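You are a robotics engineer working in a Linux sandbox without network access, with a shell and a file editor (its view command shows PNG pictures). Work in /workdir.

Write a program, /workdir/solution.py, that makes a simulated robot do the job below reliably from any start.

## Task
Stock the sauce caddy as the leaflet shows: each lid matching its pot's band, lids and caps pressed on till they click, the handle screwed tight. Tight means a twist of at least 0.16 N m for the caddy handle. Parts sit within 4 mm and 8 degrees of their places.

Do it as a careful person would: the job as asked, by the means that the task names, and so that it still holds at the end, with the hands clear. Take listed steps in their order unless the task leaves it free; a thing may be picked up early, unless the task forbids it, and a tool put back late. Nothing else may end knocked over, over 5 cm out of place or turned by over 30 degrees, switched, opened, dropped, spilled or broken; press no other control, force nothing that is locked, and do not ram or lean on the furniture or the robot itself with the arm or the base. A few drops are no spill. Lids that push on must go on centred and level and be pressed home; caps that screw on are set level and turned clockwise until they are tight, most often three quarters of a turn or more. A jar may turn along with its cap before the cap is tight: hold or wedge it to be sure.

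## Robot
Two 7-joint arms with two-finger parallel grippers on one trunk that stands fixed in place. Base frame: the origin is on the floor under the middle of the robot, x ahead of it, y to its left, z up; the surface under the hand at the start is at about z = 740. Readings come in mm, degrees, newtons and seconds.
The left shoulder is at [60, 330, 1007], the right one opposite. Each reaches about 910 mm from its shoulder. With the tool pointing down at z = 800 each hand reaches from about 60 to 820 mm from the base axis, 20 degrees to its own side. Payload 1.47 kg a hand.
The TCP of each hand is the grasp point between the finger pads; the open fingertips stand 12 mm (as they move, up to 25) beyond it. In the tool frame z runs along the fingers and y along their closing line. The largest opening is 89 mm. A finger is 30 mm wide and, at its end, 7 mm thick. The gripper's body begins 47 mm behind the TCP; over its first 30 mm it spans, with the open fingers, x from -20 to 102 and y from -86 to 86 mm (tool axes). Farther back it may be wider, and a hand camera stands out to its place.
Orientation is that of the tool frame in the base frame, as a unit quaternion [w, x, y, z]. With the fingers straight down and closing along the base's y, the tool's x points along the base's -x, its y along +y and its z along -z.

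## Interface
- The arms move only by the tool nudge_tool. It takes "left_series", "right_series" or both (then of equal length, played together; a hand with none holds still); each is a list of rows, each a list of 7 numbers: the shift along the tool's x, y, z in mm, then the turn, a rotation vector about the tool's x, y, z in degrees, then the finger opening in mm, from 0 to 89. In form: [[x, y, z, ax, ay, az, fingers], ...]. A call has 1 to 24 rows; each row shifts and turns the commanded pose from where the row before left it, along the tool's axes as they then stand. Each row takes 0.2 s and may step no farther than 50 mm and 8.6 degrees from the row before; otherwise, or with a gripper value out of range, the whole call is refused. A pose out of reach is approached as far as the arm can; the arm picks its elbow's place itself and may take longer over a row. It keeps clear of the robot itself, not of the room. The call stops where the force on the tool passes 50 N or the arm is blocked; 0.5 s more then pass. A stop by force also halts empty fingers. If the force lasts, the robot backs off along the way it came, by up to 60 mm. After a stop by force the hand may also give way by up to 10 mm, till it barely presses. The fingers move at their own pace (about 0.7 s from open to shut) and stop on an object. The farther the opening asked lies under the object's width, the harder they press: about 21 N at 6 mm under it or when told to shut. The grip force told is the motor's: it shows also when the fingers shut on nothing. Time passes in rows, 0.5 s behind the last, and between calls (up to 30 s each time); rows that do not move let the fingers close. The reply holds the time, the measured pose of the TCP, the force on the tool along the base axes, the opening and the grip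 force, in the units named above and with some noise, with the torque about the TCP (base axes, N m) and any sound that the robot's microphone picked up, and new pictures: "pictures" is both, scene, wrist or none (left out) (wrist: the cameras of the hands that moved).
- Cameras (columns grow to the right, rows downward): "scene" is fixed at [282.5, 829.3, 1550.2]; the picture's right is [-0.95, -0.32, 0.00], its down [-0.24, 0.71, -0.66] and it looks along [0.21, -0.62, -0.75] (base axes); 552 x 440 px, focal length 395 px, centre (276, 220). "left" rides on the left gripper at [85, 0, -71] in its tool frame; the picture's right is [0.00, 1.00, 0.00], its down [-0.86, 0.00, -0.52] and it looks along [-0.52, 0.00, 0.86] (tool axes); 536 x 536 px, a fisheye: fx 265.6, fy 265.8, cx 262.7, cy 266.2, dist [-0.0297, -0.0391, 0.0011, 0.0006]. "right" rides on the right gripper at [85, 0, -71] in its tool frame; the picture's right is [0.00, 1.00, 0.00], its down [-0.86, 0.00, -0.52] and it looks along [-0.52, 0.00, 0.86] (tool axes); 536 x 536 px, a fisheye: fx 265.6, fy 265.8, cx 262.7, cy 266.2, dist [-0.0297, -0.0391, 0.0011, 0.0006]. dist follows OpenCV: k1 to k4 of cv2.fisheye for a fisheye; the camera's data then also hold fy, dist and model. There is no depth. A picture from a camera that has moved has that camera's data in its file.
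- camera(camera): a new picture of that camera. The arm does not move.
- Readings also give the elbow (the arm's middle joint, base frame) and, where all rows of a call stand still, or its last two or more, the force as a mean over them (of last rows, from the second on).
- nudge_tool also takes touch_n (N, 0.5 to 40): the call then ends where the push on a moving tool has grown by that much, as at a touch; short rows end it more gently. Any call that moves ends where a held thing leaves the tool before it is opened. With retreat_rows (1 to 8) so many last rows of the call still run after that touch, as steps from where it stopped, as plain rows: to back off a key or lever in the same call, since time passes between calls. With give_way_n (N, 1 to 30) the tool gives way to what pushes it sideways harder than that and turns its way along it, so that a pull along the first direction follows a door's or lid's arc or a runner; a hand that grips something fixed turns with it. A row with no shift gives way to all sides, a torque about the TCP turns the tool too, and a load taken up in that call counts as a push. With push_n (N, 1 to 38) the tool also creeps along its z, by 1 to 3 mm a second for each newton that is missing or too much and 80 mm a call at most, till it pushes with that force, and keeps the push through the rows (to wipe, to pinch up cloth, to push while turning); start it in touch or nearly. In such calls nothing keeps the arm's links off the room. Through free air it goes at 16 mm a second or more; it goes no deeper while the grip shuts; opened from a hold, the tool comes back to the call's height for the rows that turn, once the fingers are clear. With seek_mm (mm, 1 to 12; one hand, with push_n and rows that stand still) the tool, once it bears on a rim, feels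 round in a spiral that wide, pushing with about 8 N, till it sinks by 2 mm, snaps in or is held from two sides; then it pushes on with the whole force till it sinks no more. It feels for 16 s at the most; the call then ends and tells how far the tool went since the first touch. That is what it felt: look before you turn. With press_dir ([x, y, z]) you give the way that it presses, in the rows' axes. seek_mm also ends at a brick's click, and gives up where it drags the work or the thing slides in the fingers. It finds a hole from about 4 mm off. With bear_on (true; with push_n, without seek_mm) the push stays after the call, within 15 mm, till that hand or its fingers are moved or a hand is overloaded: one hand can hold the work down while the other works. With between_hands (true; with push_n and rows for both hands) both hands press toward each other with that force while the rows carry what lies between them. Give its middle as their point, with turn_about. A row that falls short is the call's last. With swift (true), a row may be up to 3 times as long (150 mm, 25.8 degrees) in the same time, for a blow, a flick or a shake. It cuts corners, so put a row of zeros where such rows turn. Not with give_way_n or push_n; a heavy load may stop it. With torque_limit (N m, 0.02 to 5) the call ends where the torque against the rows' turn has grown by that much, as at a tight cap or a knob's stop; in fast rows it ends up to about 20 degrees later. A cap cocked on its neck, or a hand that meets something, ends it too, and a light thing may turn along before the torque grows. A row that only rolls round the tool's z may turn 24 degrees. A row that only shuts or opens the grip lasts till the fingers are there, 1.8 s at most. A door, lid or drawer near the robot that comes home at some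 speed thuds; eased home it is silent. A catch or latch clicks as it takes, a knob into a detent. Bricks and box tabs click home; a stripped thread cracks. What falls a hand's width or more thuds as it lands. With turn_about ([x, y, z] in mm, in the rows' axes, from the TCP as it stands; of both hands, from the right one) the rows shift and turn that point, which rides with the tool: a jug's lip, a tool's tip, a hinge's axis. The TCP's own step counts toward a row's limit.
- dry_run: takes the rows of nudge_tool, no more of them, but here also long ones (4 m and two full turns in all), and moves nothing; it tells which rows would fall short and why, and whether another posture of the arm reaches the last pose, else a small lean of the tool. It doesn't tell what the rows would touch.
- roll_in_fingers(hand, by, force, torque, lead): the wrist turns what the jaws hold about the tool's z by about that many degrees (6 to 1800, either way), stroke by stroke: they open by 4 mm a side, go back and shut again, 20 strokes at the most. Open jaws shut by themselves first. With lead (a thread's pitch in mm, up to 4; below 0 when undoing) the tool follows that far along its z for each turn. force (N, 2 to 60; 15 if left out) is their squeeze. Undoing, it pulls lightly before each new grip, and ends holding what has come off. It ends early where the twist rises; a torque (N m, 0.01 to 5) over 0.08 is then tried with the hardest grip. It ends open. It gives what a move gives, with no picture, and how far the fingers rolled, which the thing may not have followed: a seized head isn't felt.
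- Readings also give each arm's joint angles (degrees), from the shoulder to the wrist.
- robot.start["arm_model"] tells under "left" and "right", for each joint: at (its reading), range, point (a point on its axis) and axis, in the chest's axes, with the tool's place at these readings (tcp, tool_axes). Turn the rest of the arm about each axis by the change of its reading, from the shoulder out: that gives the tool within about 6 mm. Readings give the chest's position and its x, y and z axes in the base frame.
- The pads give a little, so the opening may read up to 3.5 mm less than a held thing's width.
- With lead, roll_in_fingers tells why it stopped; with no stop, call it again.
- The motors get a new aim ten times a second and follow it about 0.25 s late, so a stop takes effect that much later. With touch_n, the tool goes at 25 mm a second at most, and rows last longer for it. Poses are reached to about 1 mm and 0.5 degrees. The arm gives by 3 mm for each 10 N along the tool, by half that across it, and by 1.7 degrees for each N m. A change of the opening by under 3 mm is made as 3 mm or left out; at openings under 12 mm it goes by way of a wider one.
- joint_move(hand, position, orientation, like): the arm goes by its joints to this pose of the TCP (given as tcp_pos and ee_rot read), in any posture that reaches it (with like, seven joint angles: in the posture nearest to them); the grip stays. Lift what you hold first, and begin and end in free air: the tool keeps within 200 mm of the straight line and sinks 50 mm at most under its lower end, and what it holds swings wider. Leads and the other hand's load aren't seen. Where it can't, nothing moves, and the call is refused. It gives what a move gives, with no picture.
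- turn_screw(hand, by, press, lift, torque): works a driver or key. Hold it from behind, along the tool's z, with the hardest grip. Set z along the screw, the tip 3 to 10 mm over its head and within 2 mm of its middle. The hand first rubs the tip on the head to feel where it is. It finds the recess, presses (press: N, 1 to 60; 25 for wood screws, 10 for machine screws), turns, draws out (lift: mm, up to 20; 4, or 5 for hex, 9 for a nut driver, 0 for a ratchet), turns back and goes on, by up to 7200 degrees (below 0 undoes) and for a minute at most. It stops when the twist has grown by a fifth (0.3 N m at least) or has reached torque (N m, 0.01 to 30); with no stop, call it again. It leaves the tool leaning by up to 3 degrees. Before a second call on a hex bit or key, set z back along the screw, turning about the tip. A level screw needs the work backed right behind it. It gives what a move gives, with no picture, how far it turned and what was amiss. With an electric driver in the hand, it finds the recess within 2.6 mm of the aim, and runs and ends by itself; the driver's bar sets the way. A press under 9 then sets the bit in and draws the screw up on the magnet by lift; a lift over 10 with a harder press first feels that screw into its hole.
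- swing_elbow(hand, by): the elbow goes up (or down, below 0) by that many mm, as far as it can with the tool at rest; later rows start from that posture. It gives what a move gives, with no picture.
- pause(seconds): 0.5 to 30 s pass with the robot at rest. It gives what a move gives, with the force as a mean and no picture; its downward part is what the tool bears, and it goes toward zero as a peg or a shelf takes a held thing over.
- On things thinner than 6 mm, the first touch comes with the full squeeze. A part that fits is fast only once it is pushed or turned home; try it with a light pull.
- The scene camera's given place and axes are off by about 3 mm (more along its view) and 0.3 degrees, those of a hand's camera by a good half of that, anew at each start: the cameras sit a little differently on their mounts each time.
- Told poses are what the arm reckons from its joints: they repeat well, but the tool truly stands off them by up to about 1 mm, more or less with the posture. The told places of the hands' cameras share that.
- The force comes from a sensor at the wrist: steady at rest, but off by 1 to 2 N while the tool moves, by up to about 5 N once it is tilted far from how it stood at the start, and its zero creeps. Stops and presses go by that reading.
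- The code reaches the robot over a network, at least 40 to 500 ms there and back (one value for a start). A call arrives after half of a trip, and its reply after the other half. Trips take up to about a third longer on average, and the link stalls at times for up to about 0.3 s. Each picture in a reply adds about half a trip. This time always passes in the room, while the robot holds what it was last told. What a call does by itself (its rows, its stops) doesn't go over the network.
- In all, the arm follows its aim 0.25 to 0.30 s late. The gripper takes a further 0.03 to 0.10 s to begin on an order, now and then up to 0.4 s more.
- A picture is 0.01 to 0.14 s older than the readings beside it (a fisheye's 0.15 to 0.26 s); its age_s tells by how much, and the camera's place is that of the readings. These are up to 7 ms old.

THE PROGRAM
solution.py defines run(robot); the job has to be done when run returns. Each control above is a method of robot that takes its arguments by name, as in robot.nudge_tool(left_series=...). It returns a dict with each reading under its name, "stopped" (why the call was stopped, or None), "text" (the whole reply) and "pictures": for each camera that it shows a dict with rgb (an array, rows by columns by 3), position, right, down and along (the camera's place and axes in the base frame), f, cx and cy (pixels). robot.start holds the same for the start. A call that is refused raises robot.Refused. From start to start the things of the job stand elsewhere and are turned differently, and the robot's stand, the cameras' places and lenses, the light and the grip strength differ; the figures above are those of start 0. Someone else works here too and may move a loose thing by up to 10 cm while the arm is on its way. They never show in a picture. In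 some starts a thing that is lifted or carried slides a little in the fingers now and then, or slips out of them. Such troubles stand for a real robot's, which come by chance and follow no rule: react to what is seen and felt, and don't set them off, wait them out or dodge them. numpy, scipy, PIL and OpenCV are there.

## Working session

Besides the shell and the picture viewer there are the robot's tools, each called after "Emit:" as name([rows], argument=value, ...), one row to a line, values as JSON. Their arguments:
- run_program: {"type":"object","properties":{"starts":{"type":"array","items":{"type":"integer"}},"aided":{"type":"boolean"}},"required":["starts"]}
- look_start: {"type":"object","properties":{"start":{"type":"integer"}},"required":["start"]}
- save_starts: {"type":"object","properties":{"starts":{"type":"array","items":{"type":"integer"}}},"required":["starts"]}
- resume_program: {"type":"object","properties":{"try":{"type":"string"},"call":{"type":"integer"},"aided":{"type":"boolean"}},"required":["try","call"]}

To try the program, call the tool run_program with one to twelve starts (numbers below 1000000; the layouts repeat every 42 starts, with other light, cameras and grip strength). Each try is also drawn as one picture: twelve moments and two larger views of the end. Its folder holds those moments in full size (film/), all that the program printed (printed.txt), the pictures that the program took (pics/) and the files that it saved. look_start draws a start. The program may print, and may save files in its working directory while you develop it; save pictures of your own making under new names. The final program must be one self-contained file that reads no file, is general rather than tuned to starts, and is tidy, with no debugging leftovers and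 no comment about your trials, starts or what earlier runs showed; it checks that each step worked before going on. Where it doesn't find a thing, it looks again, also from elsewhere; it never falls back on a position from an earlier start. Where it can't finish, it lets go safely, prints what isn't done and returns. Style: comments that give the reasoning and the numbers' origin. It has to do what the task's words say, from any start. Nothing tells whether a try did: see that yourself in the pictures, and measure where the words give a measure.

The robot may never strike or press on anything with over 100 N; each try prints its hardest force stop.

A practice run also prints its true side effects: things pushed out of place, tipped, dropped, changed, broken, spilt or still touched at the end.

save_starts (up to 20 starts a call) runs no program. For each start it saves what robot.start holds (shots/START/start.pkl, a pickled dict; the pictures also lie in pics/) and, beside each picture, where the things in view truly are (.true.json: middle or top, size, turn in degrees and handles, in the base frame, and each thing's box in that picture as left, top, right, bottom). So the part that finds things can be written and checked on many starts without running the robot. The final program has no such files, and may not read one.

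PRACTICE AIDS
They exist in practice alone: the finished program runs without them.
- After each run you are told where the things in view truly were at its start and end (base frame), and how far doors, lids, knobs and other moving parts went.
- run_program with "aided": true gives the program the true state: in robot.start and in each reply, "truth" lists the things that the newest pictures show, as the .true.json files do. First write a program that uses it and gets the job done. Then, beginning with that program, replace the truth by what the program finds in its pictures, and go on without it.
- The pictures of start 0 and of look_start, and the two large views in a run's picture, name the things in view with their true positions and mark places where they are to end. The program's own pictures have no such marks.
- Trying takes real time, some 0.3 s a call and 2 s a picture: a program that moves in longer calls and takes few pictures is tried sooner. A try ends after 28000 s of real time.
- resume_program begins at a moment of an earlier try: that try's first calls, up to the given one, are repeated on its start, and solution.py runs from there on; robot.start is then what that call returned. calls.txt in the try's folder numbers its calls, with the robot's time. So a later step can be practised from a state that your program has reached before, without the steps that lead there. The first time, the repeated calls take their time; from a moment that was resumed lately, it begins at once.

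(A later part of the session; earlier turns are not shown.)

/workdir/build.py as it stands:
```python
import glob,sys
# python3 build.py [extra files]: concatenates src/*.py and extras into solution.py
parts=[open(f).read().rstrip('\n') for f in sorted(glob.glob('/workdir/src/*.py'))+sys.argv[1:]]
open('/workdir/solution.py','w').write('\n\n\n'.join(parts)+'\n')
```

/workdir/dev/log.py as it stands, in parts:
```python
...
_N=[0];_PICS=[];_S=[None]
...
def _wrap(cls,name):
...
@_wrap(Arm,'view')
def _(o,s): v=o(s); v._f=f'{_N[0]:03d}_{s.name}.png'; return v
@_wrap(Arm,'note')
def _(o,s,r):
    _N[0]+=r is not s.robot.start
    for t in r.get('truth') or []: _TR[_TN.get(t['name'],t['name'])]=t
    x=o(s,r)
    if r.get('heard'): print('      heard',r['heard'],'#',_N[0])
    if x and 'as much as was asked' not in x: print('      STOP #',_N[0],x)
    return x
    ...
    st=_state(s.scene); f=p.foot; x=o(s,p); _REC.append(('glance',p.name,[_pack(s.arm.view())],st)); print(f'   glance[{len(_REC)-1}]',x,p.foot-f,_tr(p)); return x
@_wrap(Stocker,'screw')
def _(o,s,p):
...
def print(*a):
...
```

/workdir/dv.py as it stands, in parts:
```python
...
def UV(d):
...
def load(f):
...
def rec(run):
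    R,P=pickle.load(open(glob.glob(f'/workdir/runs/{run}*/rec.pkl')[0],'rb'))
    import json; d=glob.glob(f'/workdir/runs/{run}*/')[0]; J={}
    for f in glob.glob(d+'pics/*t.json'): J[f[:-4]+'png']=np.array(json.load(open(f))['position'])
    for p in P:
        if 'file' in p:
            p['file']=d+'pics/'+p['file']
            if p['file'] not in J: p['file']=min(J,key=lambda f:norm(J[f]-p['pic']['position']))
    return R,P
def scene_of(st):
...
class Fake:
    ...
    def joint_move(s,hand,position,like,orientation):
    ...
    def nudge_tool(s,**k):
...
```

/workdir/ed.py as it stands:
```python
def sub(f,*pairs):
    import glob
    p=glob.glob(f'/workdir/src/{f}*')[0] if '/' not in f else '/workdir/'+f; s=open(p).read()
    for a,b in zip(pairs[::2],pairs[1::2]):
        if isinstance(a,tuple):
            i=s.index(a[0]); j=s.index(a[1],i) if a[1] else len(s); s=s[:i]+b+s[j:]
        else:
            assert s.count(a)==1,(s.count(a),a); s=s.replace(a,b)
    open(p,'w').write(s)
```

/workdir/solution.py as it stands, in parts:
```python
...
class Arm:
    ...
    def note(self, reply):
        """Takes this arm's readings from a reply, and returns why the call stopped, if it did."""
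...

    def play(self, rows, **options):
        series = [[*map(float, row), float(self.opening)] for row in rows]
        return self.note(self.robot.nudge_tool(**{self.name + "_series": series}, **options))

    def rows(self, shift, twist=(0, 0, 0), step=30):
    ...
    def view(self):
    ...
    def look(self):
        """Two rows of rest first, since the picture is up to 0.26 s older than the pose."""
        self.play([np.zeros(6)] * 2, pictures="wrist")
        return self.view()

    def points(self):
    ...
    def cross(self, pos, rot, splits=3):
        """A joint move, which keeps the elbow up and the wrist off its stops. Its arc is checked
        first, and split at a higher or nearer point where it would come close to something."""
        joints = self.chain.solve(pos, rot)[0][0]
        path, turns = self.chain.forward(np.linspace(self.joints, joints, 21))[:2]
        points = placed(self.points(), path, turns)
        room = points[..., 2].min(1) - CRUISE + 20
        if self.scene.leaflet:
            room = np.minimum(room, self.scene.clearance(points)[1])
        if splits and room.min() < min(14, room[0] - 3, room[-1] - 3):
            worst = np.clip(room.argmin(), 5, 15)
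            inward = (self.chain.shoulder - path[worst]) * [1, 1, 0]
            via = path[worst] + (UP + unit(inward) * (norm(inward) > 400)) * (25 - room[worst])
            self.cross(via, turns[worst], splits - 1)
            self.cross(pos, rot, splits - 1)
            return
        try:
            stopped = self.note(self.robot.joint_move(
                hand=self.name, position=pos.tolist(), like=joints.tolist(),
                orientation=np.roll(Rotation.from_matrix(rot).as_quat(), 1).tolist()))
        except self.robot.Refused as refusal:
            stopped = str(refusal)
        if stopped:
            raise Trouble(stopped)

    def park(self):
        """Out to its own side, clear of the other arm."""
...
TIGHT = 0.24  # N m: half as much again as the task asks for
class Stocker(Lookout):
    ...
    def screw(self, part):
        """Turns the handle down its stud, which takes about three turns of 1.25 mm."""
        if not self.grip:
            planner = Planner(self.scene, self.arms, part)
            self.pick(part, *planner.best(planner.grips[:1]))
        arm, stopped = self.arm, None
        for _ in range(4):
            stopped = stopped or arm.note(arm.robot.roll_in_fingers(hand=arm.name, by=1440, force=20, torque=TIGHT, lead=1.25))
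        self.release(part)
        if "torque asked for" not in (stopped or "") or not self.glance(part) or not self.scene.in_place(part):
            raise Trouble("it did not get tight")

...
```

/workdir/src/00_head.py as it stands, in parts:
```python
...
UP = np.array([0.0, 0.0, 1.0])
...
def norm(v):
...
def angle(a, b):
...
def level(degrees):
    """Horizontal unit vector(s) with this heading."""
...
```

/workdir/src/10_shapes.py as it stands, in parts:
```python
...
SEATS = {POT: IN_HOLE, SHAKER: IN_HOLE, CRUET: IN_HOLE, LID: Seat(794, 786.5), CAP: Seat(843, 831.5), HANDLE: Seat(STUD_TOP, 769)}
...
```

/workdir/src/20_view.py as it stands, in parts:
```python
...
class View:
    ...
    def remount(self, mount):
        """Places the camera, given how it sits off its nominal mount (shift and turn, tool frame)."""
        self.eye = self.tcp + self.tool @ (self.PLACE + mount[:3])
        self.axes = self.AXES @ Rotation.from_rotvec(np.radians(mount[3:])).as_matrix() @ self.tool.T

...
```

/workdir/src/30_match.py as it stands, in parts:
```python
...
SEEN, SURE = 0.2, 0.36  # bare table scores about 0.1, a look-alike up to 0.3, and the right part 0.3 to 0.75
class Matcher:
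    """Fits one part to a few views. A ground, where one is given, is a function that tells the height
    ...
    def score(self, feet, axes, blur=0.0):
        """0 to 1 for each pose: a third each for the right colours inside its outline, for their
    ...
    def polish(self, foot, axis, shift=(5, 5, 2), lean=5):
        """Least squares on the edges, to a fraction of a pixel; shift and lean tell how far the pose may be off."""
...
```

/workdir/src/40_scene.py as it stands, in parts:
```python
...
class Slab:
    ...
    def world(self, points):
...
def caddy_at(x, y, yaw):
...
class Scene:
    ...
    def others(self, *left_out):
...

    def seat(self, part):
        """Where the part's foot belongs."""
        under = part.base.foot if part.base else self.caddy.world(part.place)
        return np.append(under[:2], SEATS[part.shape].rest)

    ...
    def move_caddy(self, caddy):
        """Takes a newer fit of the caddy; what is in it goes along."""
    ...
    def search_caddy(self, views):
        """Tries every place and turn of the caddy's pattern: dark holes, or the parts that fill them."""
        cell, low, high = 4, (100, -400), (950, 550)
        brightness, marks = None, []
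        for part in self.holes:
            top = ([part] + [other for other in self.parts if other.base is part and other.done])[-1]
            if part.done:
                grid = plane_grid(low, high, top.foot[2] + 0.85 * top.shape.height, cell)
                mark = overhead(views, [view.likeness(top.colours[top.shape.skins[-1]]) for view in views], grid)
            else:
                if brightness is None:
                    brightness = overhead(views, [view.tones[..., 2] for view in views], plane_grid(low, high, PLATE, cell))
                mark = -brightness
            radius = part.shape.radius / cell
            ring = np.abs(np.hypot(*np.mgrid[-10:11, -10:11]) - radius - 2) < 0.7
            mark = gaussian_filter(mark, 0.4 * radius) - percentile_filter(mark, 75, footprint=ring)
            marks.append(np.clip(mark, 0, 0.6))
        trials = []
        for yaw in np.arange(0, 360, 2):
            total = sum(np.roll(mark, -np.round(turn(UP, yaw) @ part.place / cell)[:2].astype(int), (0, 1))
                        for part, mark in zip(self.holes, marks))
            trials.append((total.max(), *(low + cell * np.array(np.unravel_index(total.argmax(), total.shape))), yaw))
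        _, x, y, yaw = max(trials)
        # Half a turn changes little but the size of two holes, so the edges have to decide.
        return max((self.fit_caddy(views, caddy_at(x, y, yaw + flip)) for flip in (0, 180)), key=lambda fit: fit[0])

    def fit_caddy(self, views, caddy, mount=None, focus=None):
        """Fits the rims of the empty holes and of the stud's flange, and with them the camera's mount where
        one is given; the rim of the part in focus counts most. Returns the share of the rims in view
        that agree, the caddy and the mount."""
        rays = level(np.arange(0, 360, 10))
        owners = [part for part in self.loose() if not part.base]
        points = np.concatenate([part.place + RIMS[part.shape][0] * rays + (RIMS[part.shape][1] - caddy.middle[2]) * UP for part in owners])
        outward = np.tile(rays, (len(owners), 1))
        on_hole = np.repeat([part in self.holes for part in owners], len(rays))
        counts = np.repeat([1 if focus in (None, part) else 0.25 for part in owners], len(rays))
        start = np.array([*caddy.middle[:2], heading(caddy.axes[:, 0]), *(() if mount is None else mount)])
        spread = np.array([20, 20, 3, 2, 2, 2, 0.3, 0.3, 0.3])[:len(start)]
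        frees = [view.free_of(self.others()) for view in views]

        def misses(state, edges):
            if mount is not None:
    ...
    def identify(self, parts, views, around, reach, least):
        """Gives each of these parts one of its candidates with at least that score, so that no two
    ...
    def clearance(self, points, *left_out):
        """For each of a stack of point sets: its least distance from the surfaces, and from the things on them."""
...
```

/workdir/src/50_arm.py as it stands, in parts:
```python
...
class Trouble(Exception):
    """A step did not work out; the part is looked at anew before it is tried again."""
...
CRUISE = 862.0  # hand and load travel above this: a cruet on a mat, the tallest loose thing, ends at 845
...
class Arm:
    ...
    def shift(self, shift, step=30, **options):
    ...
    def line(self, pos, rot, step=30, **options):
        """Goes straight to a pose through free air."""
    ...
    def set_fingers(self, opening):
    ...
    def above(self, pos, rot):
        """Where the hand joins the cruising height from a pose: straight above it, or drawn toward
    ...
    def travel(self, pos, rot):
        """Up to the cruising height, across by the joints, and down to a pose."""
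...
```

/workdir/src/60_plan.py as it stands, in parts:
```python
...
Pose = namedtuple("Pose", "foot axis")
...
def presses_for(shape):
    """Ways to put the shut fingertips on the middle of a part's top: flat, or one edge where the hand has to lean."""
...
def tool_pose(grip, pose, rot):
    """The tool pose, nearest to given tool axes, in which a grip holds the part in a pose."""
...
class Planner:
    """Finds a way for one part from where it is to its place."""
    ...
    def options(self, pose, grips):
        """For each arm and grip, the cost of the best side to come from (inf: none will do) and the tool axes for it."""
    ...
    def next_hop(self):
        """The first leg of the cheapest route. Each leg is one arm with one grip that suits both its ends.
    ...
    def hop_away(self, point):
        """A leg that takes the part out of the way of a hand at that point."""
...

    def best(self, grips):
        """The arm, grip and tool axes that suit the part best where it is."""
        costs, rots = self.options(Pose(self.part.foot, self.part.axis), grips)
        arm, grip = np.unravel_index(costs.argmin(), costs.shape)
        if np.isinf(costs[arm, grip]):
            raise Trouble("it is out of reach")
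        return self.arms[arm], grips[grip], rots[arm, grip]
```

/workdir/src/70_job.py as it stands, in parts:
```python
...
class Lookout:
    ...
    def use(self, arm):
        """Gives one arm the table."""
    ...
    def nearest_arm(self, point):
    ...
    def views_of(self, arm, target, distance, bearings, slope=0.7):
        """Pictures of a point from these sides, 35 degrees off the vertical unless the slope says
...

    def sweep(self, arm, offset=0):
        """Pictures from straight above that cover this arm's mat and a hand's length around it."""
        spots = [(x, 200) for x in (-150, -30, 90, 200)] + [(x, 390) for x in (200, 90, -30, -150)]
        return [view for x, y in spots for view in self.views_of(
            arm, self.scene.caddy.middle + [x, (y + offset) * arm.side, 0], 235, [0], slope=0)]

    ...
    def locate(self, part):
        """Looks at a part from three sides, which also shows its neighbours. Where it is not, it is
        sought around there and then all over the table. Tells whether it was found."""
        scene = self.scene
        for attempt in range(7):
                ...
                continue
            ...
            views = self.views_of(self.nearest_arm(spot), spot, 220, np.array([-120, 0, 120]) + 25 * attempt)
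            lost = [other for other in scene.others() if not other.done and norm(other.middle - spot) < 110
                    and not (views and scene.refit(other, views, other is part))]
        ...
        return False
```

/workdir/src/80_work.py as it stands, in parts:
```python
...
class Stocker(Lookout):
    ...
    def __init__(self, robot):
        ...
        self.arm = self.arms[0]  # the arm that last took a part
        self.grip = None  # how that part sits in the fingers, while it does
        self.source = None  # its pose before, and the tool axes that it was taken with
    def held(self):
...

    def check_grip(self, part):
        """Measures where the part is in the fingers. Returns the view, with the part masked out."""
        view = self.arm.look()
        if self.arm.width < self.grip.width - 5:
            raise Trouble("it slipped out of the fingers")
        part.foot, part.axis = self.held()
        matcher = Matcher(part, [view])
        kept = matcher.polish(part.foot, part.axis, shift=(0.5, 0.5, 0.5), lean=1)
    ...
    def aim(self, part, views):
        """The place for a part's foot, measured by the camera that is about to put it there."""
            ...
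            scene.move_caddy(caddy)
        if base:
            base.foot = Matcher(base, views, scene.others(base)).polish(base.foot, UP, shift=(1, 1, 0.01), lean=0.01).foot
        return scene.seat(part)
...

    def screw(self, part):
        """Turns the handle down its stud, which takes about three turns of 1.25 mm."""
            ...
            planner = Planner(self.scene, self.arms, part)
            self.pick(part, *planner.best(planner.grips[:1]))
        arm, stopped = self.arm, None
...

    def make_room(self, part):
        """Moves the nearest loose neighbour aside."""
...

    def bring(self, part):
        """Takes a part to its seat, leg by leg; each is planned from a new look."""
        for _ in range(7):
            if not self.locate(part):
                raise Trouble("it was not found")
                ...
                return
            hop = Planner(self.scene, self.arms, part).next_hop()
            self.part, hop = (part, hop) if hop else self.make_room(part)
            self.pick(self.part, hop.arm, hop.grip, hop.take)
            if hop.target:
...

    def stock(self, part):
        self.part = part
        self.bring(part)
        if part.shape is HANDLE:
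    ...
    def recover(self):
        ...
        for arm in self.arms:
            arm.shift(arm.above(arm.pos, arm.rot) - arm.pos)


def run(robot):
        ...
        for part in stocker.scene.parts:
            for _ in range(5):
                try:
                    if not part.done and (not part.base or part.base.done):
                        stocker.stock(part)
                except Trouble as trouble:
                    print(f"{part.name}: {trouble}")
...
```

```bash
cd /workdir && python3 - <<'E'
from ed import sub
sub('40',
'''    def seat(self, part):''','''    def top_of(self, part):
        """What shows of a part from above: its lid or cap, once that is on."""
        return next((other for other in self.parts if other.base is part and other.done), part)

    def seat(self, part):''',
'''            top = ([part] + [other for other in self.parts if other.base is part and other.done])[-1]
''','''            top = self.top_of(part)
''',
'''        _, x, y, yaw = max(trials)
        # Half a turn changes little but the size of two holes, so the edges have to decide.
        return max((self.fit_caddy(views, caddy_at(x, y, yaw + flip)) for flip in (0, 180)), key=lambda fit: fit[0])
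''','''        _, x, y, yaw = max(trials)
        if sum(part.done for part in self.holes) > 3:
            return self.fit_caddy(views, self.fit_stocked(views, (x, y, yaw)))
        # Half a turn changes little but the size of two holes, so the edges have to decide.
        return max((self.fit_caddy(views, caddy_at(x, y, yaw + flip)) for flip in (0, 180)), key=lambda fit: fit[0])

    def fit_stocked(self, views, best):
        """Refines the caddy's x, y and yaw by the parts that stand in it."""
        matchers = {top: Matcher(top, views) for top in map(self.top_of, self.holes) if top.done}
        random = np.random.default_rng(0)
        for size in np.geomspace(1, 0.05, 10):
            poses = np.vstack([best, best + random.normal(size=(40, 3)) * [4, 4, 2] * size])
            scores = 0
            for top, matcher in matchers.items():
                feet = np.array([[*caddy_at(*pose).world(top.place)[:2], top.foot[2]] for pose in poses])
                scores += matcher.score(feet, np.tile(UP, (len(feet), 1)), size)
            best = poses[scores.argmax()]
        return caddy_at(*best)
''')
sub('70',
'''    def sweep(self, arm, offset=0):''','''    def find_caddy(self):
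        """Makes sure of the caddy's place after a step has gone wrong: it is as loose as the parts."""
        scene = self.scene
        for distance, bearings in ((260, (-120, 120)), (330, (-90, 180, 90))):
            views = self.views_of(self.nearest_arm(scene.caddy.middle), scene.caddy.middle, distance, bearings, slope=0.4)
            agreement, caddy, _ = scene.search_caddy(views) if views else (0, None, None)
            if agreement > 0.5:
                scene.move_caddy(caddy)
                return

    def sweep(self, arm, offset=0):''')
sub('80',
('''        if base:
            base.foot = Matcher''','''    def screw'''),
'''        score = 0
        if base:
            score, base.foot, _ = Matcher(base, views, scene.others(base)).polish(base.foot, UP, shift=(1, 1, 0.01), lean=0.01)
        if agreement <= 0.4 and score < 0.7 * SEEN:
            raise Trouble("its seat is not where it was")
        return scene.seat(part)

    def put_in(self, part, rot):
        """Lowers the part onto its seat. Seats leave about 1 mm of play, so where it meets the rim, it feels around."""
        arm, seat, place = self.arm, SEATS[part.shape], self.scene.seat(part)

        def over(height):
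            return tool_pose(self.grip, Pose(np.append(place[:2], height), UP), rot)

        # From higher up the part does not yet hide its seat; from lower down the picture is more exact.
        arm.travel(*over(max(CRUISE, seat.rim + 45)))
        views = [self.check_grip(part)]
        place, arm.heard = self.aim(part, views), ""
        for radius, count in ((1.3, 4), (2.3, 6)):
            arm.line(*over(seat.rim + 16))
            place = self.aim(part, views + [self.check_grip(part)])
            arm.line(*over(seat.rim + 6))
            for offset in [0 * UP, *radius * level(np.arange(count) * 360 / count), 0 * UP]:
                if self.lower(seat):
                    return
                miss = (place + offset - self.held().foot) * [1, 1, 0]
                arm.shift((seat.rim + 5 - self.held().foot[2]) * UP)
                arm.shift(miss)
        raise Trouble("it did not go onto its seat")

    def lower(self, seat):
        """Lowers the held part until it touches. Tells whether it got at least half way down from the rim."""
        for force in (5, 9):  # the second push is for a part that is past the rim but rubs; more would drag the caddy
            self.arm.shift((seat.rest - 8 - self.held().foot[2]) * UP, step=1.5, touch_n=force)
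            self.check_hold()
            height = self.held().foot[2]
            if not seat.rest + 3 < height < seat.rim - 2:
                break
        return height < 0.55 * seat.rim + 0.45 * seat.rest

    def touch(self, part, spot):
        """Brings the shut fingertips down on a spot of the part. Returns the arm."""
        pose = Pose(spot - part.shape.height * UP, UP)
        arm, grip, rot = Planner(self.scene, self.arms, part).best(pose, presses_for(part.shape))
        pos, rot = tool_pose(grip, pose, rot)
        self.use(arm).set_fingers(0)
        arm.travel(pos + 8 * UP, rot)
        arm.shift(-20 * UP, step=1.5, touch_n=3)
        return arm

    def press(self, part):
        """Presses a lid or cap until it clicks: with the fingertips, since a grip would slide off its rim."""
        arm = self.touch(part, part.foot + part.shape.height * UP)
        start, rest, arm.heard = arm.pos, arm.force, ""
        for _ in range(16):
            force = arm.force - rest
            if "snap" in arm.heard or force[2] > 41:  # such fits take up to 35 N; a call stops at 50
                break
            # A pushing arm also yields sideways: steer against that drift, and with the side force (0.15 mm a newton).
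            arm.shift((start - arm.pos + 0.15 * force) * [1, 1, 0] - 3 * UP)
        arm.shift(35 * UP)
        if "snap" not in arm.heard:
            raise Trouble("it did not click")

''',
'''    def check_grip(self, part):''','''    def check_hold(self):
        if self.arm.width < self.grip.width - 5:
            raise Trouble("it slipped out of the fingers")

    def check_grip(self, part):''',
'''        if self.arm.width < self.grip.width - 5:
            raise Trouble("it slipped out of the fingers")
        part.foot, part.axis = self.held()
''','''        self.check_hold()
        part.foot, part.axis = self.held()
''',
'planner.best(planner.grips[:1])','planner.best(part, planner.grips[:1])',
('''    def make_room''','''    def bring'''),
'''    def drag(self, part):
        """Bears lightly on the part's highest spot and draws it into the open, or nearer to the arms."""
        shell = part.shape.shell(part.foot, part.axis)
        ways = 25 * level(np.arange(0, 360, 30))
        room = np.minimum(self.scene.clearance(shell + ways[:, None], part)[1], 30)
        arm = self.touch(part, shell[shell[:, 2] > shell[:, 2].max() - 1.5].mean(0))
        arm.shift(ways[np.argmax(room - 0.3 * norm(part.middle + ways - self.scene.table.world((-150, 0, 0))))] - UP, step=2, touch_n=8)
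        arm.shift(35 * UP)

    def plan(self, part, crowded):
        """The part to move next and its leg: this one if any grip fits, else a neighbour that may be in the way."""
        for cramped in (False, True):
            if hop := Planner(self.scene, self.arms, part, cramped).next_hop():
                return part, hop
        for other in sorted(self.scene.others(part), key=lambda other: norm(other.middle - part.middle)):
            if crowded and not other.done and norm(other.middle - part.middle) < 120 and self.locate(other):
                if hop := Planner(self.scene, self.arms, other).hop_away(part.middle):
                    return other, hop
        return part, None

''',
'''        for _ in range(7):
            if not self.locate''','''        for leg in range(8):
            if not self.locate''',
'''            hop = Planner(self.scene, self.arms, part).next_hop()
            self.part, hop = (part, hop) if hop else self.make_room(part)
''','''            self.part, hop = self.plan(part)
            if not hop:
                self.drag(part)
                continue
''','def plan(self, part, crowded)','def plan(self, part)','if crowded and not other.done','if not other.done','for leg in range(8)','for _ in range(8)',
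'''            arm.shift(arm.above(arm.pos, arm.rot) - arm.pos)
''','''            arm.shift(arm.above(arm.pos, arm.rot) - arm.pos)
''',
'''            for _ in range(5):
                try:
                    if not part.done and (not part.base or part.base.done):
                        stocker.stock(part)
''','''            for attempt in range(6):
                try:
                    if not part.done and (not part.base or part.base.done):
                        stocker.stock(part, attempt > 0)
''',
'''    def stock(self, part):
        self.part = part
''','''    def stock(self, part, again):
        self.part = part
        if again:
            self.find_caddy()
''',
'''        self.grip = None  # how''','''        self.part = None  # that part
        self.grip = None  # how''','how that part sits','how it sits')
sub('60',
'''    def best(self, grips):
        """The arm, grip and tool axes that suit the part best where it is."""
        costs, rots = self.options(Pose(self.part.foot, self.part.axis), grips)
''','''    def best(self, pose, grips):
        """The arm, grip and tool axes that suit the part best in a pose."""
        costs, rots = self.options(pose, grips)
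''')
sub('dev/log.py',"@_wrap(Stocker,'screw')","""@_wrap(Stocker,'drag')
def _(o,s,p): print('   DRAG'); o(s,p)
@_wrap(Stocker,'find_caddy')
def _(o,s): c=s.scene.caddy; o(s); print('   FINDCADDY',s.scene.caddy.middle-c.middle,angle(c.axes[:,0],s.scene.caddy.axes[:,0]))
@_wrap(Stocker,'screw')""","v._f=f'{_N[0]:03d}_{s.name}.png'","v._f=f'{_N[0]:03d}_{s.name}.png'")
E
sed -n 1,3p runs/021_start42/calls.txt | cut -c1-150; ls runs/021_start42/pics | sed -n '1,12p;400,404p' | tr '\n' ' '
cat > t20.py <<'E'
from dv import *
R,P=rec('021_start42')
print([p['file'][-14:] for p in P[:4]],[p['file'] for p in pickle.load(open('runs/021_start42/rec.pkl','rb'))[1][:4]],P[R[164][2][0]]['file'],pickle.load(open('runs/021_start42/rec.pkl','rb'))[1][R[164][2][0]]['file'])
for nm in ('tomato pot','onion lid','oil cap','handle'):
    r=[r for r in R if r[0]=='refit' and r[1]==nm][0]; sc=scene_of(r[3]); vs=[UV(P[i]) for i in r[2]]
    t=time.time(); a,c,_=sc.search_caddy(vs); print(nm,a,c.middle-sc.caddy.middle,angle(c.axes[:,0],sc.caddy.axes[:,0]),time.time()-t)
E
python3 t20.py
```

```text
1 1.1 s nudge_tool
2 2.4 s nudge_tool
3 4.8 s joint_move
000_left.json 000_left.png 000_right.json 000_right.png 000_scene.json 000_scene.png 004_right.json 004_right.png 007_left.json 007_left.png 012_right.json 012_right.png ['/012_right.png', '/015_right.png', '/019_right.png', '/024_right.png'] ['009_right.png', '011_right.png', '014_right.png', '018_right.png'] /workdir/runs/021_start42/pics/620_left.png 620_left.png
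tomato pot 0.9014868508418559 [ 1.37 -1.36  0.  ] 0.20021662934450518 1.001845121383667
onion lid 0.7495022836397705 [-4.33  0.95  0.  ] 0.593514583954815 1.1625730991363525
oil cap 0.7127760551793964 [1.28 0.31 0.  ] 0.7655424909854781 1.324256420135498
handle 0.7819280941775374 [-2.83 -0.88  0.  ] 0.0831066201926846 1.2463274002075195
```

```bash
cd /workdir && python3 - <<'E'
from ed import sub
sub('dev/log.py',"v._f=f'{_N[0]:03d}_{s.name}.png'","v._f=_N[1]-1","_N=[0];","_N=[0,0];","    _N[0]+=r is not s.robot.start\n","    _N[0]+=r is not s.robot.start; _N[1]+=r is not s.robot.start and bool(r.get('pictures'))\n")
sub('./dv.py',("    import json; d=glob","    return R,P"),"""    F=sorted(glob.glob(glob.glob(f'/workdir/runs/{run}*/')[0]+'pics/*t.png'),key=lambda f:int(os.path.basename(f).split('_')[0]))[2:]
    for p in P: p['file']=F[p['file']]
""")
sub('50',
'''    def play(self, rows, **options):
        series = [[*map(float, row), float(self.opening)] for row in rows]
        return self.note(self.robot.nudge_tool(**{self.name + "_series": series}, **options))
''','''    def call(self, control, **arguments):
        """Runs one of the robot's controls. Returns why it stopped or was refused, if it did or was."""
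        try:
            return self.note(control(**arguments))
        except self.robot.Refused as refusal:
            return f"refused: {refusal}"

    def play(self, rows, **options):
        series = [[*map(float, row), float(self.opening)] for row in rows]
        return self.call(self.robot.nudge_tool, **{self.name + "_series": series}, **options)
''',
('''        try:
            stopped = self.note(self.robot.joint_move(''','''        if stopped:
            raise Trouble(stopped)

    def park'''),
'''        stopped = self.call(self.robot.joint_move, hand=self.name, position=pos.tolist(), like=joints.tolist(),
                            orientation=np.roll(Rotation.from_matrix(rot).as_quat(), 1).tolist())
''',
'''        self.play([np.zeros(6)] * 2, pictures="wrist")
        return self.view()
''','''        if stopped := self.play([np.zeros(6)] * 2, pictures="wrist"):
            raise Trouble(stopped)
        return self.view()
''')
sub('80','arm.note(arm.robot.roll_in_fingers(hand=arm.name, by=1440, force=20, torque=TIGHT, lead=1.25))','arm.call(arm.robot.roll_in_fingers, hand=arm.name, by=1440, force=20, torque=TIGHT, lead=1.25)')
E
python3 build.py dev/log.py && python3 -m pyflakes solution.py 2>&1 | head; python3 -c "import ast;ast.parse(open('/workdir/solution.py').read())"
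```

```text
python3.13: No module named pyflakes
```

Emit:
run_program(starts=[85,89,92,95,99,105,106,112,120,122,123,93], aided=true)

```text
start 85: the program ran to its end; ended at 1777 s after 763 calls; force stops 0; side effects: none; picture: runs/022_start85/film.png
truly, at the start (base frame, mm): sauce caddy middle [564.0, 58.0, 760.0], turned -177.0 degrees; carrot pot middle [389.0, 384.0, 773.0], turned -117.0 degrees; celery pot middle [513.0, 521.0, 773.0], turned 144.0 degrees; onion pot middle [399.0, -300.0, 773.0], turned -125.0 degrees; garlic pot middle [465.0, -148.0, 773.0], turned -95.0 degrees; tomato pot middle [441.0, 231.0, 764.0], turned -179.0 degrees; walnut pot middle [381.0, -221.0, 773.0], turned -95.0 degrees; oil cruet middle [665.0, 442.0, 797.0], turned 22.0 degrees; vinegar cruet middle [744.0, -207.0, 760.0], turned 87.0 degrees; small salt shaker middle [552.0, 437.0, 783.0], turned -93.0 degrees; small pepper shaker middle [540.0, -243.0, 783.0], turned 161.0 degrees; orange pot lid middle [470.0, 401.0, 756.0], turned -93.0 degrees; green pot lid middle [346.0, 299.0, 753.0], turned -114.0 degrees; white pot lid middle [458.0, -228.0, 756.0], turned -95.0 degrees; yellow pot lid middle [386.0, -116.0, 756.0], turned -146.0 degrees; red pot lid middle [377.0, 491.0, 756.0], turned -140.0 degrees
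truly, at the end (base frame, mm): sauce caddy middle [565.0, 58.0, 760.0], turned -177.0 degrees; carrot pot middle [673.0, 135.0, 771.0], turned -162.0 degrees; celery pot middle [598.0, 131.0, 771.0], turned 85.0 degrees; onion pot middle [525.0, 128.0, 771.0], turned -65.0 degrees; garlic pot middle [451.0, 124.0, 771.0], turned -64.0 degrees; tomato pot middle [676.0, 60.0, 771.0], turned 109.0 degrees; walnut pot middle [454.0, 50.0, 771.0], turned -47.0 degrees; oil cruet middle [680.0, -11.0, 795.0], turned -39.0 degrees; vinegar cruet middle [457.0, -23.0, 795.0], turned 171.0 degrees; small salt shaker middle [614.0, -15.0, 781.0], turned -138.0 degrees; small pepper shaker middle [524.0, -18.0, 781.0], turned 176.0 degrees; orange pot lid middle [673.0, 135.0, 792.0], turned -94.0 degrees; green pot lid middle [598.0, 131.0, 792.0], turned -161.0 degrees; white pot lid middle [525.0, 128.0, 792.0], turned -80.0 degrees; yellow pot lid middle [451.0, 124.0, 792.0], turned -130.0 degrees; red pot lid middle [676.0, 60.0, 792.0], turned 175.0 degrees
walnut pot: it was moved
The caddy is stocked.
END 763 2781.1134498119354 244.921206742

start 89: the simulator could not run this start; take another

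start 92: the program ran to its end; ended at 1975 s after 776 calls; force stops 0; side effects: none; picture: runs/022_start92/film.png
truly, at the start (base frame, mm): sauce caddy middle [535.0, 194.0, 760.0], turned -91.0 degrees; carrot pot middle [385.0, 490.0, 773.0], turned -90.0 degrees; celery pot middle [468.0, 600.0, 773.0], turned -165.0 degrees; onion pot middle [354.0, -307.0, 764.0], turned -174.0 degrees; garlic pot middle [466.0, -25.0, 773.0], turned 15.0 degrees; tomato pot middle [480.0, 397.0, 773.0], turned 46.0 degrees; walnut pot middle [336.0, -178.0, 773.0], turned -89.0 degrees; oil cruet middle [718.0, 678.0, 760.0], turned 138.0 degrees; vinegar cruet middle [723.0, -213.0, 760.0], turned 89.0 degrees; small salt shaker middle [543.0, 530.0, 783.0], turned -90.0 degrees; small pepper shaker middle [513.0, -213.0, 783.0], turned -43.0 degrees; orange pot lid middle [553.0, 618.0, 755.0], turned -89.0 degrees; green pot lid middle [345.0, 387.0, 754.0], turned 117.0 degrees; white pot lid middle [449.0, -138.0, 756.0], turned -91.0 degrees; yellow pot lid middle [360.0, -9.0, 755.0], turned -11.0 degrees; red pot lid middle [364.0, 587.0, 756.0], turned 80.0 degrees
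truly, at the end (base frame, mm): sauce caddy middle [536.0, 194.0, 760.0], turned -91.0 degrees; carrot pot middle [467.0, 307.0, 771.0], turned -99.0 degrees; celery pot middle [466.0, 233.0, 771.0], turned 135.0 degrees; onion pot middle [466.0, 159.0, 771.0], turned 11.0 degrees; garlic pot middle [465.0, 85.0, 771.0], turned 15.0 degrees; tomato pot middle [541.0, 306.0, 771.0], turned 46.0 degrees; walnut pot middle [538.0, 84.0, 771.0], turned -74.0 degrees; oil cruet middle [612.0, 304.0, 795.0], turned 0.0 degrees; vinegar cruet middle [610.0, 83.0, 795.0], turned 95.0 degrees; small salt shaker middle [612.0, 239.0, 781.0], turned -150.0 degrees; small pepper shaker middle [611.0, 148.0, 781.0], turned 2.0 degrees; orange pot lid middle [467.0, 307.0, 792.0], turned 180.0 degrees; green pot lid middle [466.0, 233.0, 792.0], turned 102.0 degrees; white pot lid middle [466.0, 159.0, 792.0], turned -91.0 degrees; yellow pot lid middle [465.0, 85.0, 792.0], turned -57.0 degrees; red pot lid middle [541.0, 306.0, 792.0], turned 51.0 degrees
carrot pot: stopped in row 4 (left hand): the held thing left the tool; the commanded pose is now the measured
The caddy is stocked.
END 776 2909.9028737545013 256.302653578

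start 95: the program ran to its end; ended at 1739 s after 740 calls; force stops 0; side effects: none; picture: runs/022_start95/film.png
truly, at the start (base frame, mm): sauce caddy middle [591.0, 24.0, 760.0], turned 173.0 degrees; carrot pot middle [491.0, 325.0, 773.0], turned -91.0 degrees; celery pot middle [513.0, 420.0, 773.0], turned -90.0 degrees; onion pot middle [413.0, -334.0, 773.0], turned -95.0 degrees; garlic pot middle [503.0, -181.0, 773.0], turned -95.0 degrees; tomato pot middle [513.0, 260.0, 773.0], turned -90.0 degrees; walnut pot middle [419.0, -254.0, 773.0], turned -95.0 degrees; oil cruet middle [766.0, 292.0, 781.0], turned -61.0 degrees; vinegar cruet middle [689.0, -298.0, 797.0], turned 89.0 degrees; small salt shaker middle [592.0, 329.0, 783.0], turned -31.0 degrees; small pepper shaker middle [579.0, -155.0, 783.0], turned 130.0 degrees; orange pot lid middle [595.0, 450.0, 756.0], turned -97.0 degrees; green pot lid middle [404.0, 258.0, 756.0], turned -78.0 degrees; white pot lid middle [497.0, -260.0, 756.0], turned -95.0 degrees; yellow pot lid middle [415.0, -160.0, 756.0], turned 70.0 degrees; red pot lid middle [409.0, 471.0, 753.0], turned 142.0 degrees
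truly, at the end (base frame, mm): sauce caddy middle [591.0, 24.0, 760.0], turned 173.0 degrees; carrot pot middle [711.0, 80.0, 771.0], turned -91.0 degrees; celery pot middle [638.0, 89.0, 771.0], turned -134.0 degrees; onion pot middle [564.0, 100.0, 771.0], turned -35.0 degrees; garlic pot middle [491.0, 109.0, 771.0], turned -95.0 degrees; tomato pot middle [702.0, 7.0, 771.0], turned -121.0 degrees; walnut pot middle [482.0, 36.0, 771.0], turned -94.0 degrees; oil cruet middle [693.0, -64.0, 795.0], turned 56.0 degrees; vinegar cruet middle [472.0, -36.0, 795.0], turned 150.0 degrees; small salt shaker middle [627.0, -55.0, 781.0], turned -61.0 degrees; small pepper shaker middle [538.0, -44.0, 781.0], turned 145.0 degrees; orange pot lid middle [711.0, 80.0, 792.0], turned -158.0 degrees; green pot lid middle [638.0, 89.0, 792.0], turned -108.0 degrees; white pot lid middle [564.0, 100.0, 792.0], turned -50.0 degrees; yellow pot lid middle [491.0, 109.0, 792.0], turned 101.0 degrees; red pot lid middle [702.0, 7.0, 792.0], turned -10.0 degrees
The caddy is stocked.
END 740 2766.425555706024 222.533835804

start 99: the simulator could not run this start; take another

start 105: the program ran to its end; ended at 1811 s after 737 calls; force stops 0; side effects: none; picture: runs/022_start105/film.png
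truly, at the start (base frame, mm): sauce caddy middle [532.0, 38.0, 760.0], turned -177.0 degrees; carrot pot middle [398.0, 391.0, 773.0], turned 18.0 degrees; celery pot middle [500.0, 560.0, 764.0], turned -3.0 degrees; onion pot middle [435.0, -310.0, 773.0], turned -90.0 degrees; garlic pot middle [598.0, -348.0, 773.0], turned -22.0 degrees; tomato pot middle [581.0, 402.0, 773.0], turned -49.0 degrees; walnut pot middle [435.0, -230.0, 773.0], turned -90.0 degrees; oil cruet middle [753.0, 329.0, 787.0], turned 112.0 degrees; vinegar cruet middle [706.0, -345.0, 797.0], turned -5.0 degrees; small salt shaker middle [584.0, 548.0, 756.0], turned -179.0 degrees; small pepper shaker middle [593.0, -270.0, 783.0], turned -90.0 degrees; orange pot lid middle [497.0, 388.0, 756.0], turned -91.0 degrees; green pot lid middle [422.0, 282.0, 756.0], turned -171.0 degrees; white pot lid middle [513.0, -230.0, 756.0], turned -90.0 degrees; yellow pot lid middle [409.0, -140.0, 756.0], turned 107.0 degrees; red pot lid middle [393.0, 521.0, 752.0], turned 178.0 degrees
truly, at the end (base frame, mm): sauce caddy middle [533.0, 38.0, 760.0], turned -177.0 degrees; carrot pot middle [641.0, 114.0, 771.0], turned -27.0 degrees; celery pot middle [567.0, 111.0, 771.0], turned -101.0 degrees; onion pot middle [492.0, 108.0, 771.0], turned -30.0 degrees; garlic pot middle [419.0, 103.0, 771.0], turned 55.0 degrees; tomato pot middle [645.0, 40.0, 771.0], turned -79.0 degrees; walnut pot middle [423.0, 30.0, 771.0], turned -45.0 degrees; oil cruet middle [648.0, -31.0, 795.0], turned 51.0 degrees; vinegar cruet middle [425.0, -42.0, 795.0], turned 25.0 degrees; small salt shaker middle [582.0, -35.0, 781.0], turned -129.0 degrees; small pepper shaker middle [491.0, -38.0, 781.0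], turned -74.0 degrees; orange pot lid middle [641.0, 114.0, 792.0], turned -107.0 degrees; green pot lid middle [567.0, 111.0, 792.0], turned 174.0 degrees; white pot lid middle [492.0, 108.0, 792.0], turned 0.0 degrees; yellow pot lid middle [419.0, 103.0, 792.0], turned 137.0 degrees; red pot lid middle [645.0, 40.0, 792.0], turned 43.0 degrees
salt shaker: it was moved
The caddy is stocked.
END 737 2761.00559592247 215.277051232

start 106: the program did not end by itself; ended at 124 s after 64 calls; force stops 0; side effects: none; picture: runs/022_start106/film.png
truly, at the start (base frame, mm): sauce caddy middle [646.0, 25.0, 760.0], turned -89.0 degrees; carrot pot middle [496.0, 346.0, 773.0], turned -92.0 degrees; celery pot middle [609.0, 451.0, 773.0], turned -157.0 degrees; onion pot middle [451.0, -378.0, 773.0], turned 126.0 degrees; garlic pot middle [554.0, -209.0, 773.0], turned -89.0 degrees; tomato pot middle [571.0, 263.0, 773.0], turned -92.0 degrees; walnut pot middle [477.0, -290.0, 773.0], turned -89.0 degrees; oil cruet middle [852.0, 492.0, 760.0], turned -67.0 degrees; vinegar cruet middle [720.0, -169.0, 797.0], turned 110.0 degrees; small salt shaker middle [650.0, 349.0, 783.0], turned 34.0 degrees; small pepper shaker middle [636.0, -328.0, 783.0], turned -89.0 degrees; orange pot lid middle [575.0, 329.0, 756.0], turned -1.0 degrees; green pot lid middle [493.0, 266.0, 756.0], turned -92.0 degrees; white pot lid middle [640.0, -246.0, 756.0], turned 35.0 degrees; yellow pot lid middle [468.0, -194.0, 756.0], turned -11.0 degrees; red pot lid middle [519.0, 429.0, 756.0], turned -5.0 degrees
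truly, at the end (base frame, mm): sauce caddy middle [646.0, 25.0, 760.0], turned -89.0 degrees; carrot pot middle [496.0, 346.0, 773.0], turned -92.0 degrees; celery pot middle [609.0, 451.0, 773.0], turned -157.0 degrees; onion pot middle [451.0, -378.0, 773.0], turned 126.0 degrees; garlic pot middle [554.0, -209.0, 773.0], turned -89.0 degrees; tomato pot middle [571.0, 263.0, 773.0], turned -92.0 degrees; walnut pot middle [477.0, -290.0, 773.0], turned -89.0 degrees; oil cruet middle [852.0, 492.0, 760.0], turned -67.0 degrees; vinegar cruet middle [720.0, -169.0, 797.0], turned 110.0 degrees; small salt shaker middle [650.0, 349.0, 783.0], turned 34.0 degrees; small pepper shaker middle [636.0, -328.0, 783.0], turned -89.0 degrees; orange pot lid middle [575.0, 329.0, 756.0], turned -1.0 degrees; green pot lid middle [493.0, 266.0, 756.0], turned -92.0 degrees; white pot lid middle [640.0, -246.0, 756.0], turned 35.0 degrees; yellow pot lid middle [468.0, -194.0, 756.0], turned -11.0 degrees; red pot lid middle [519.0, 429.0, 756.0], turned -5.0 degrees

start 112: the program did not end by itself; ended at 116 s after 64 calls; force stops 0; side effects: none; picture: runs/022_start112/film.png
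truly, at the start (base frame, mm): sauce caddy middle [388.0, -16.0, 760.0], turned -4.0 degrees; carrot pot middle [280.0, 293.0, 773.0], turned -92.0 degrees; celery pot middle [380.0, 386.0, 773.0], turned -108.0 degrees; onion pot middle [268.0, -444.0, 773.0], turned -14.0 degrees; garlic pot middle [474.0, -188.0, 768.0], turned -128.0 degrees; tomato pot middle [351.0, 153.0, 770.0], turned 105.0 degrees; walnut pot middle [271.0, -361.0, 773.0], turned -45.0 degrees; oil cruet middle [550.0, 320.0, 797.0], turned -88.0 degrees; vinegar cruet middle [489.0, -533.0, 760.0], turned 178.0 degrees; small salt shaker middle [447.0, 406.0, 783.0], turned -44.0 degrees; small pepper shaker middle [396.0, -247.0, 783.0], turned 166.0 degrees; orange pot lid middle [437.0, 270.0, 756.0], turned 160.0 degrees; green pot lid middle [252.0, 181.0, 755.0], turned -159.0 degrees; white pot lid middle [363.0, -330.0, 756.0], turned -90.0 degrees; yellow pot lid middle [285.0, -224.0, 756.0], turned -156.0 degrees; red pot lid middle [275.0, 421.0, 755.0], turned -126.0 degrees
truly, at the end (base frame, mm): sauce caddy middle [388.0, -16.0, 760.0], turned -4.0 degrees; carrot pot middle [280.0, 293.0, 773.0], turned -92.0 degrees; celery pot middle [380.0, 386.0, 773.0], turned -108.0 degrees; onion pot middle [268.0, -444.0, 773.0], turned -14.0 degrees; garlic pot middle [474.0, -188.0, 768.0], turned -128.0 degrees; tomato pot middle [351.0, 153.0, 770.0], turned 105.0 degrees; walnut pot middle [271.0, -361.0, 773.0], turned -45.0 degrees; oil cruet middle [550.0, 320.0, 797.0], turned -88.0 degrees; vinegar cruet middle [489.0, -533.0, 760.0], turned 178.0 degrees; small salt shaker middle [447.0, 406.0, 783.0], turned -44.0 degrees; small pepper shaker middle [396.0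, -247.0, 783.0], turned 166.0 degrees; orange pot lid middle [437.0, 270.0, 756.0], turned 160.0 degrees; green pot lid middle [252.0, 181.0, 755.0], turned -159.0 degrees; white pot lid middle [363.0, -330.0, 756.0], turned -90.0 degrees; yellow pot lid middle [285.0, -224.0, 756.0], turned -156.0 degrees; red pot lid middle [275.0, 421.0, 755.0], turned -126.0 degrees

start 120: the program ran to its end; ended at 1595 s after 718 calls; force stops 0; side effects: none; picture: runs/022_start120/film.png
truly, at the start (base frame, mm): sauce caddy middle [450.0, 80.0, 760.0], turned -164.0 degrees; carrot pot middle [342.0, 379.0, 773.0], turned -91.0 degrees; celery pot middle [421.0, 458.0, 773.0], turned -91.0 degrees; onion pot middle [302.0, -378.0, 771.0], turned -165.0 degrees; garlic pot middle [413.0, -150.0, 773.0], turned -90.0 degrees; tomato pot middle [500.0, 393.0, 773.0], turned 101.0 degrees; walnut pot middle [335.0, -230.0, 773.0], turned -90.0 degrees; oil cruet middle [608.0, 415.0, 797.0], turned 118.0 degrees; vinegar cruet middle [548.0, -123.0, 797.0], turned 35.0 degrees; small salt shaker middle [494.0, 480.0, 783.0], turned -97.0 degrees; small pepper shaker middle [501.0, -403.0, 756.0], turned 0.0 degrees; orange pot lid middle [420.0, 378.0, 756.0], turned -91.0 degrees; green pot lid middle [368.0, 281.0, 756.0], turned -4.0 degrees; white pot lid middle [413.0, -230.0, 756.0], turned -90.0 degrees; yellow pot lid middle [313.0, -150.0, 756.0], turned 80.0 degrees; red pot lid middle [313.0, 456.0, 756.0], turned 18.0 degrees
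truly, at the end (base frame, mm): sauce caddy middle [451.0, 79.0, 760.0], turned -164.0 degrees; carrot pot middle [539.0, 178.0, 771.0], turned -106.0 degrees; celery pot middle [467.0, 158.0, 771.0], turned -120.0 degrees; onion pot middle [395.0, 137.0, 771.0], turned -19.0 degrees; garlic pot middle [325.0, 117.0, 771.0], turned -75.0 degrees; tomato pot middle [558.0, 107.0, 771.0], turned 87.0 degrees; walnut pot middle [345.0, 45.0, 771.0], turned -44.0 degrees; oil cruet middle [578.0, 37.0, 795.0], turned 87.0 degrees; vinegar cruet middle [366.0, -24.0, 795.0], turned 49.0 degrees; small salt shaker middle [515.0, 20.0, 781.0], turned -157.0 degrees; small pepper shaker middle [428.0, -6.0, 781.0], turned -95.0 degrees; orange pot lid middle [539.0, 178.0, 792.0], turned -136.0 degrees; green pot lid middle [467.0, 158.0, 792.0], turned -34.0 degrees; white pot lid middle [395.0, 137.0, 792.0], turned -30.0 degrees; yellow pot lid middle [325.0, 117.0, 792.0], turned 125.0 degrees; red pot lid middle [558.0, 107.0, 792.0], turned -28.0 degrees
The caddy is stocked.
END 718 2589.4276003837585 203.156618208

start 122: the simulator could not run this start; take another

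start 123: the simulator could not run this start; take another

start 93: the simulator could not run this start; take another
```

```bash
cd /workdir; for n in 106 112; do ls runs/022_start$n; tail -n 5 runs/022_start$n/printed.txt; tail -n 2 runs/022_start$n/log.txt | cut -c1-200;  tail -n 2 runs/022_start$n/calls.txt; done; ls -d runs/022*; free -m; cat /sys/fs/cgroup/memory.max /sys/fs/cgroup/memory.events 2>/dev/null
cat > t20.py <<'E'
from dv import *
import resource
mem=lambda:resource.getrusage(0).ru_maxrss//1024
R,P=rec('022_start85'); print(mem())
r=R[0]; vs=[UV(P[i]) for i in r[2]]; print(mem(),{k:(x.dtype,x.nbytes>>10) for k,x in vars(vs[0]).items() if getattr(x,'nbytes',0)>9999})
sc=scene_of(r[3]); t=time.time(); sc.identify(sc.parts,vs,*r[4],.12); print(mem(),time.time()-t)
E
python3 t20.py
```

```text
calls.txt
film
film.png
log.txt
pics
printed.txt
solution.py
        caddy 0.98 [645.8  27.1] -88.19 [0.82, -0.5, -2.05, 0.18, -0.07, 0.39]
        caddy 0.98 [646.3  24.7] -88.78 [2.9, -1.6, -4.0, 0.18, 0.38, 0.23]
63 120.1 s joint_move
64 123.4 s nudge_tool
calls.txt
film
film.png
log.txt
pics
printed.txt
solution.py
        caddy 0.97 [388.3 -14.6] -4.04 [0.05, -0.38, -0.19, 0.11, 0.2, 0.1]
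        caddy 0.98 [388.2 -14.7] -3.93 [-0.58, -0.77, 2.71, -0.05, -0.02, 0.2]
63 114.8 s joint_move
64 115.9 s nudge_tool
runs/022_start105
runs/022_start106
runs/022_start112
runs/022_start120
runs/022_start122
runs/022_start123
runs/022_start85
runs/022_start89
runs/022_start92
runs/022_start93
runs/022_start95
runs/022_start99
               total        used        free      shared  buff/cache   available
Mem:            3984         275        3789          13          86        3709
Swap:              0           0           0
95
496 {'image': (dtype('float32'), 3366), 'free': (dtype('float32'), 1122), 'tones': (dtype('float32'), 3366), 'common': (dtype('float32'), 1122), 'lines': (dtype('float32'), 4489), 'grain': (dtype('float32'), 1122)}
623 33.91678738594055
```

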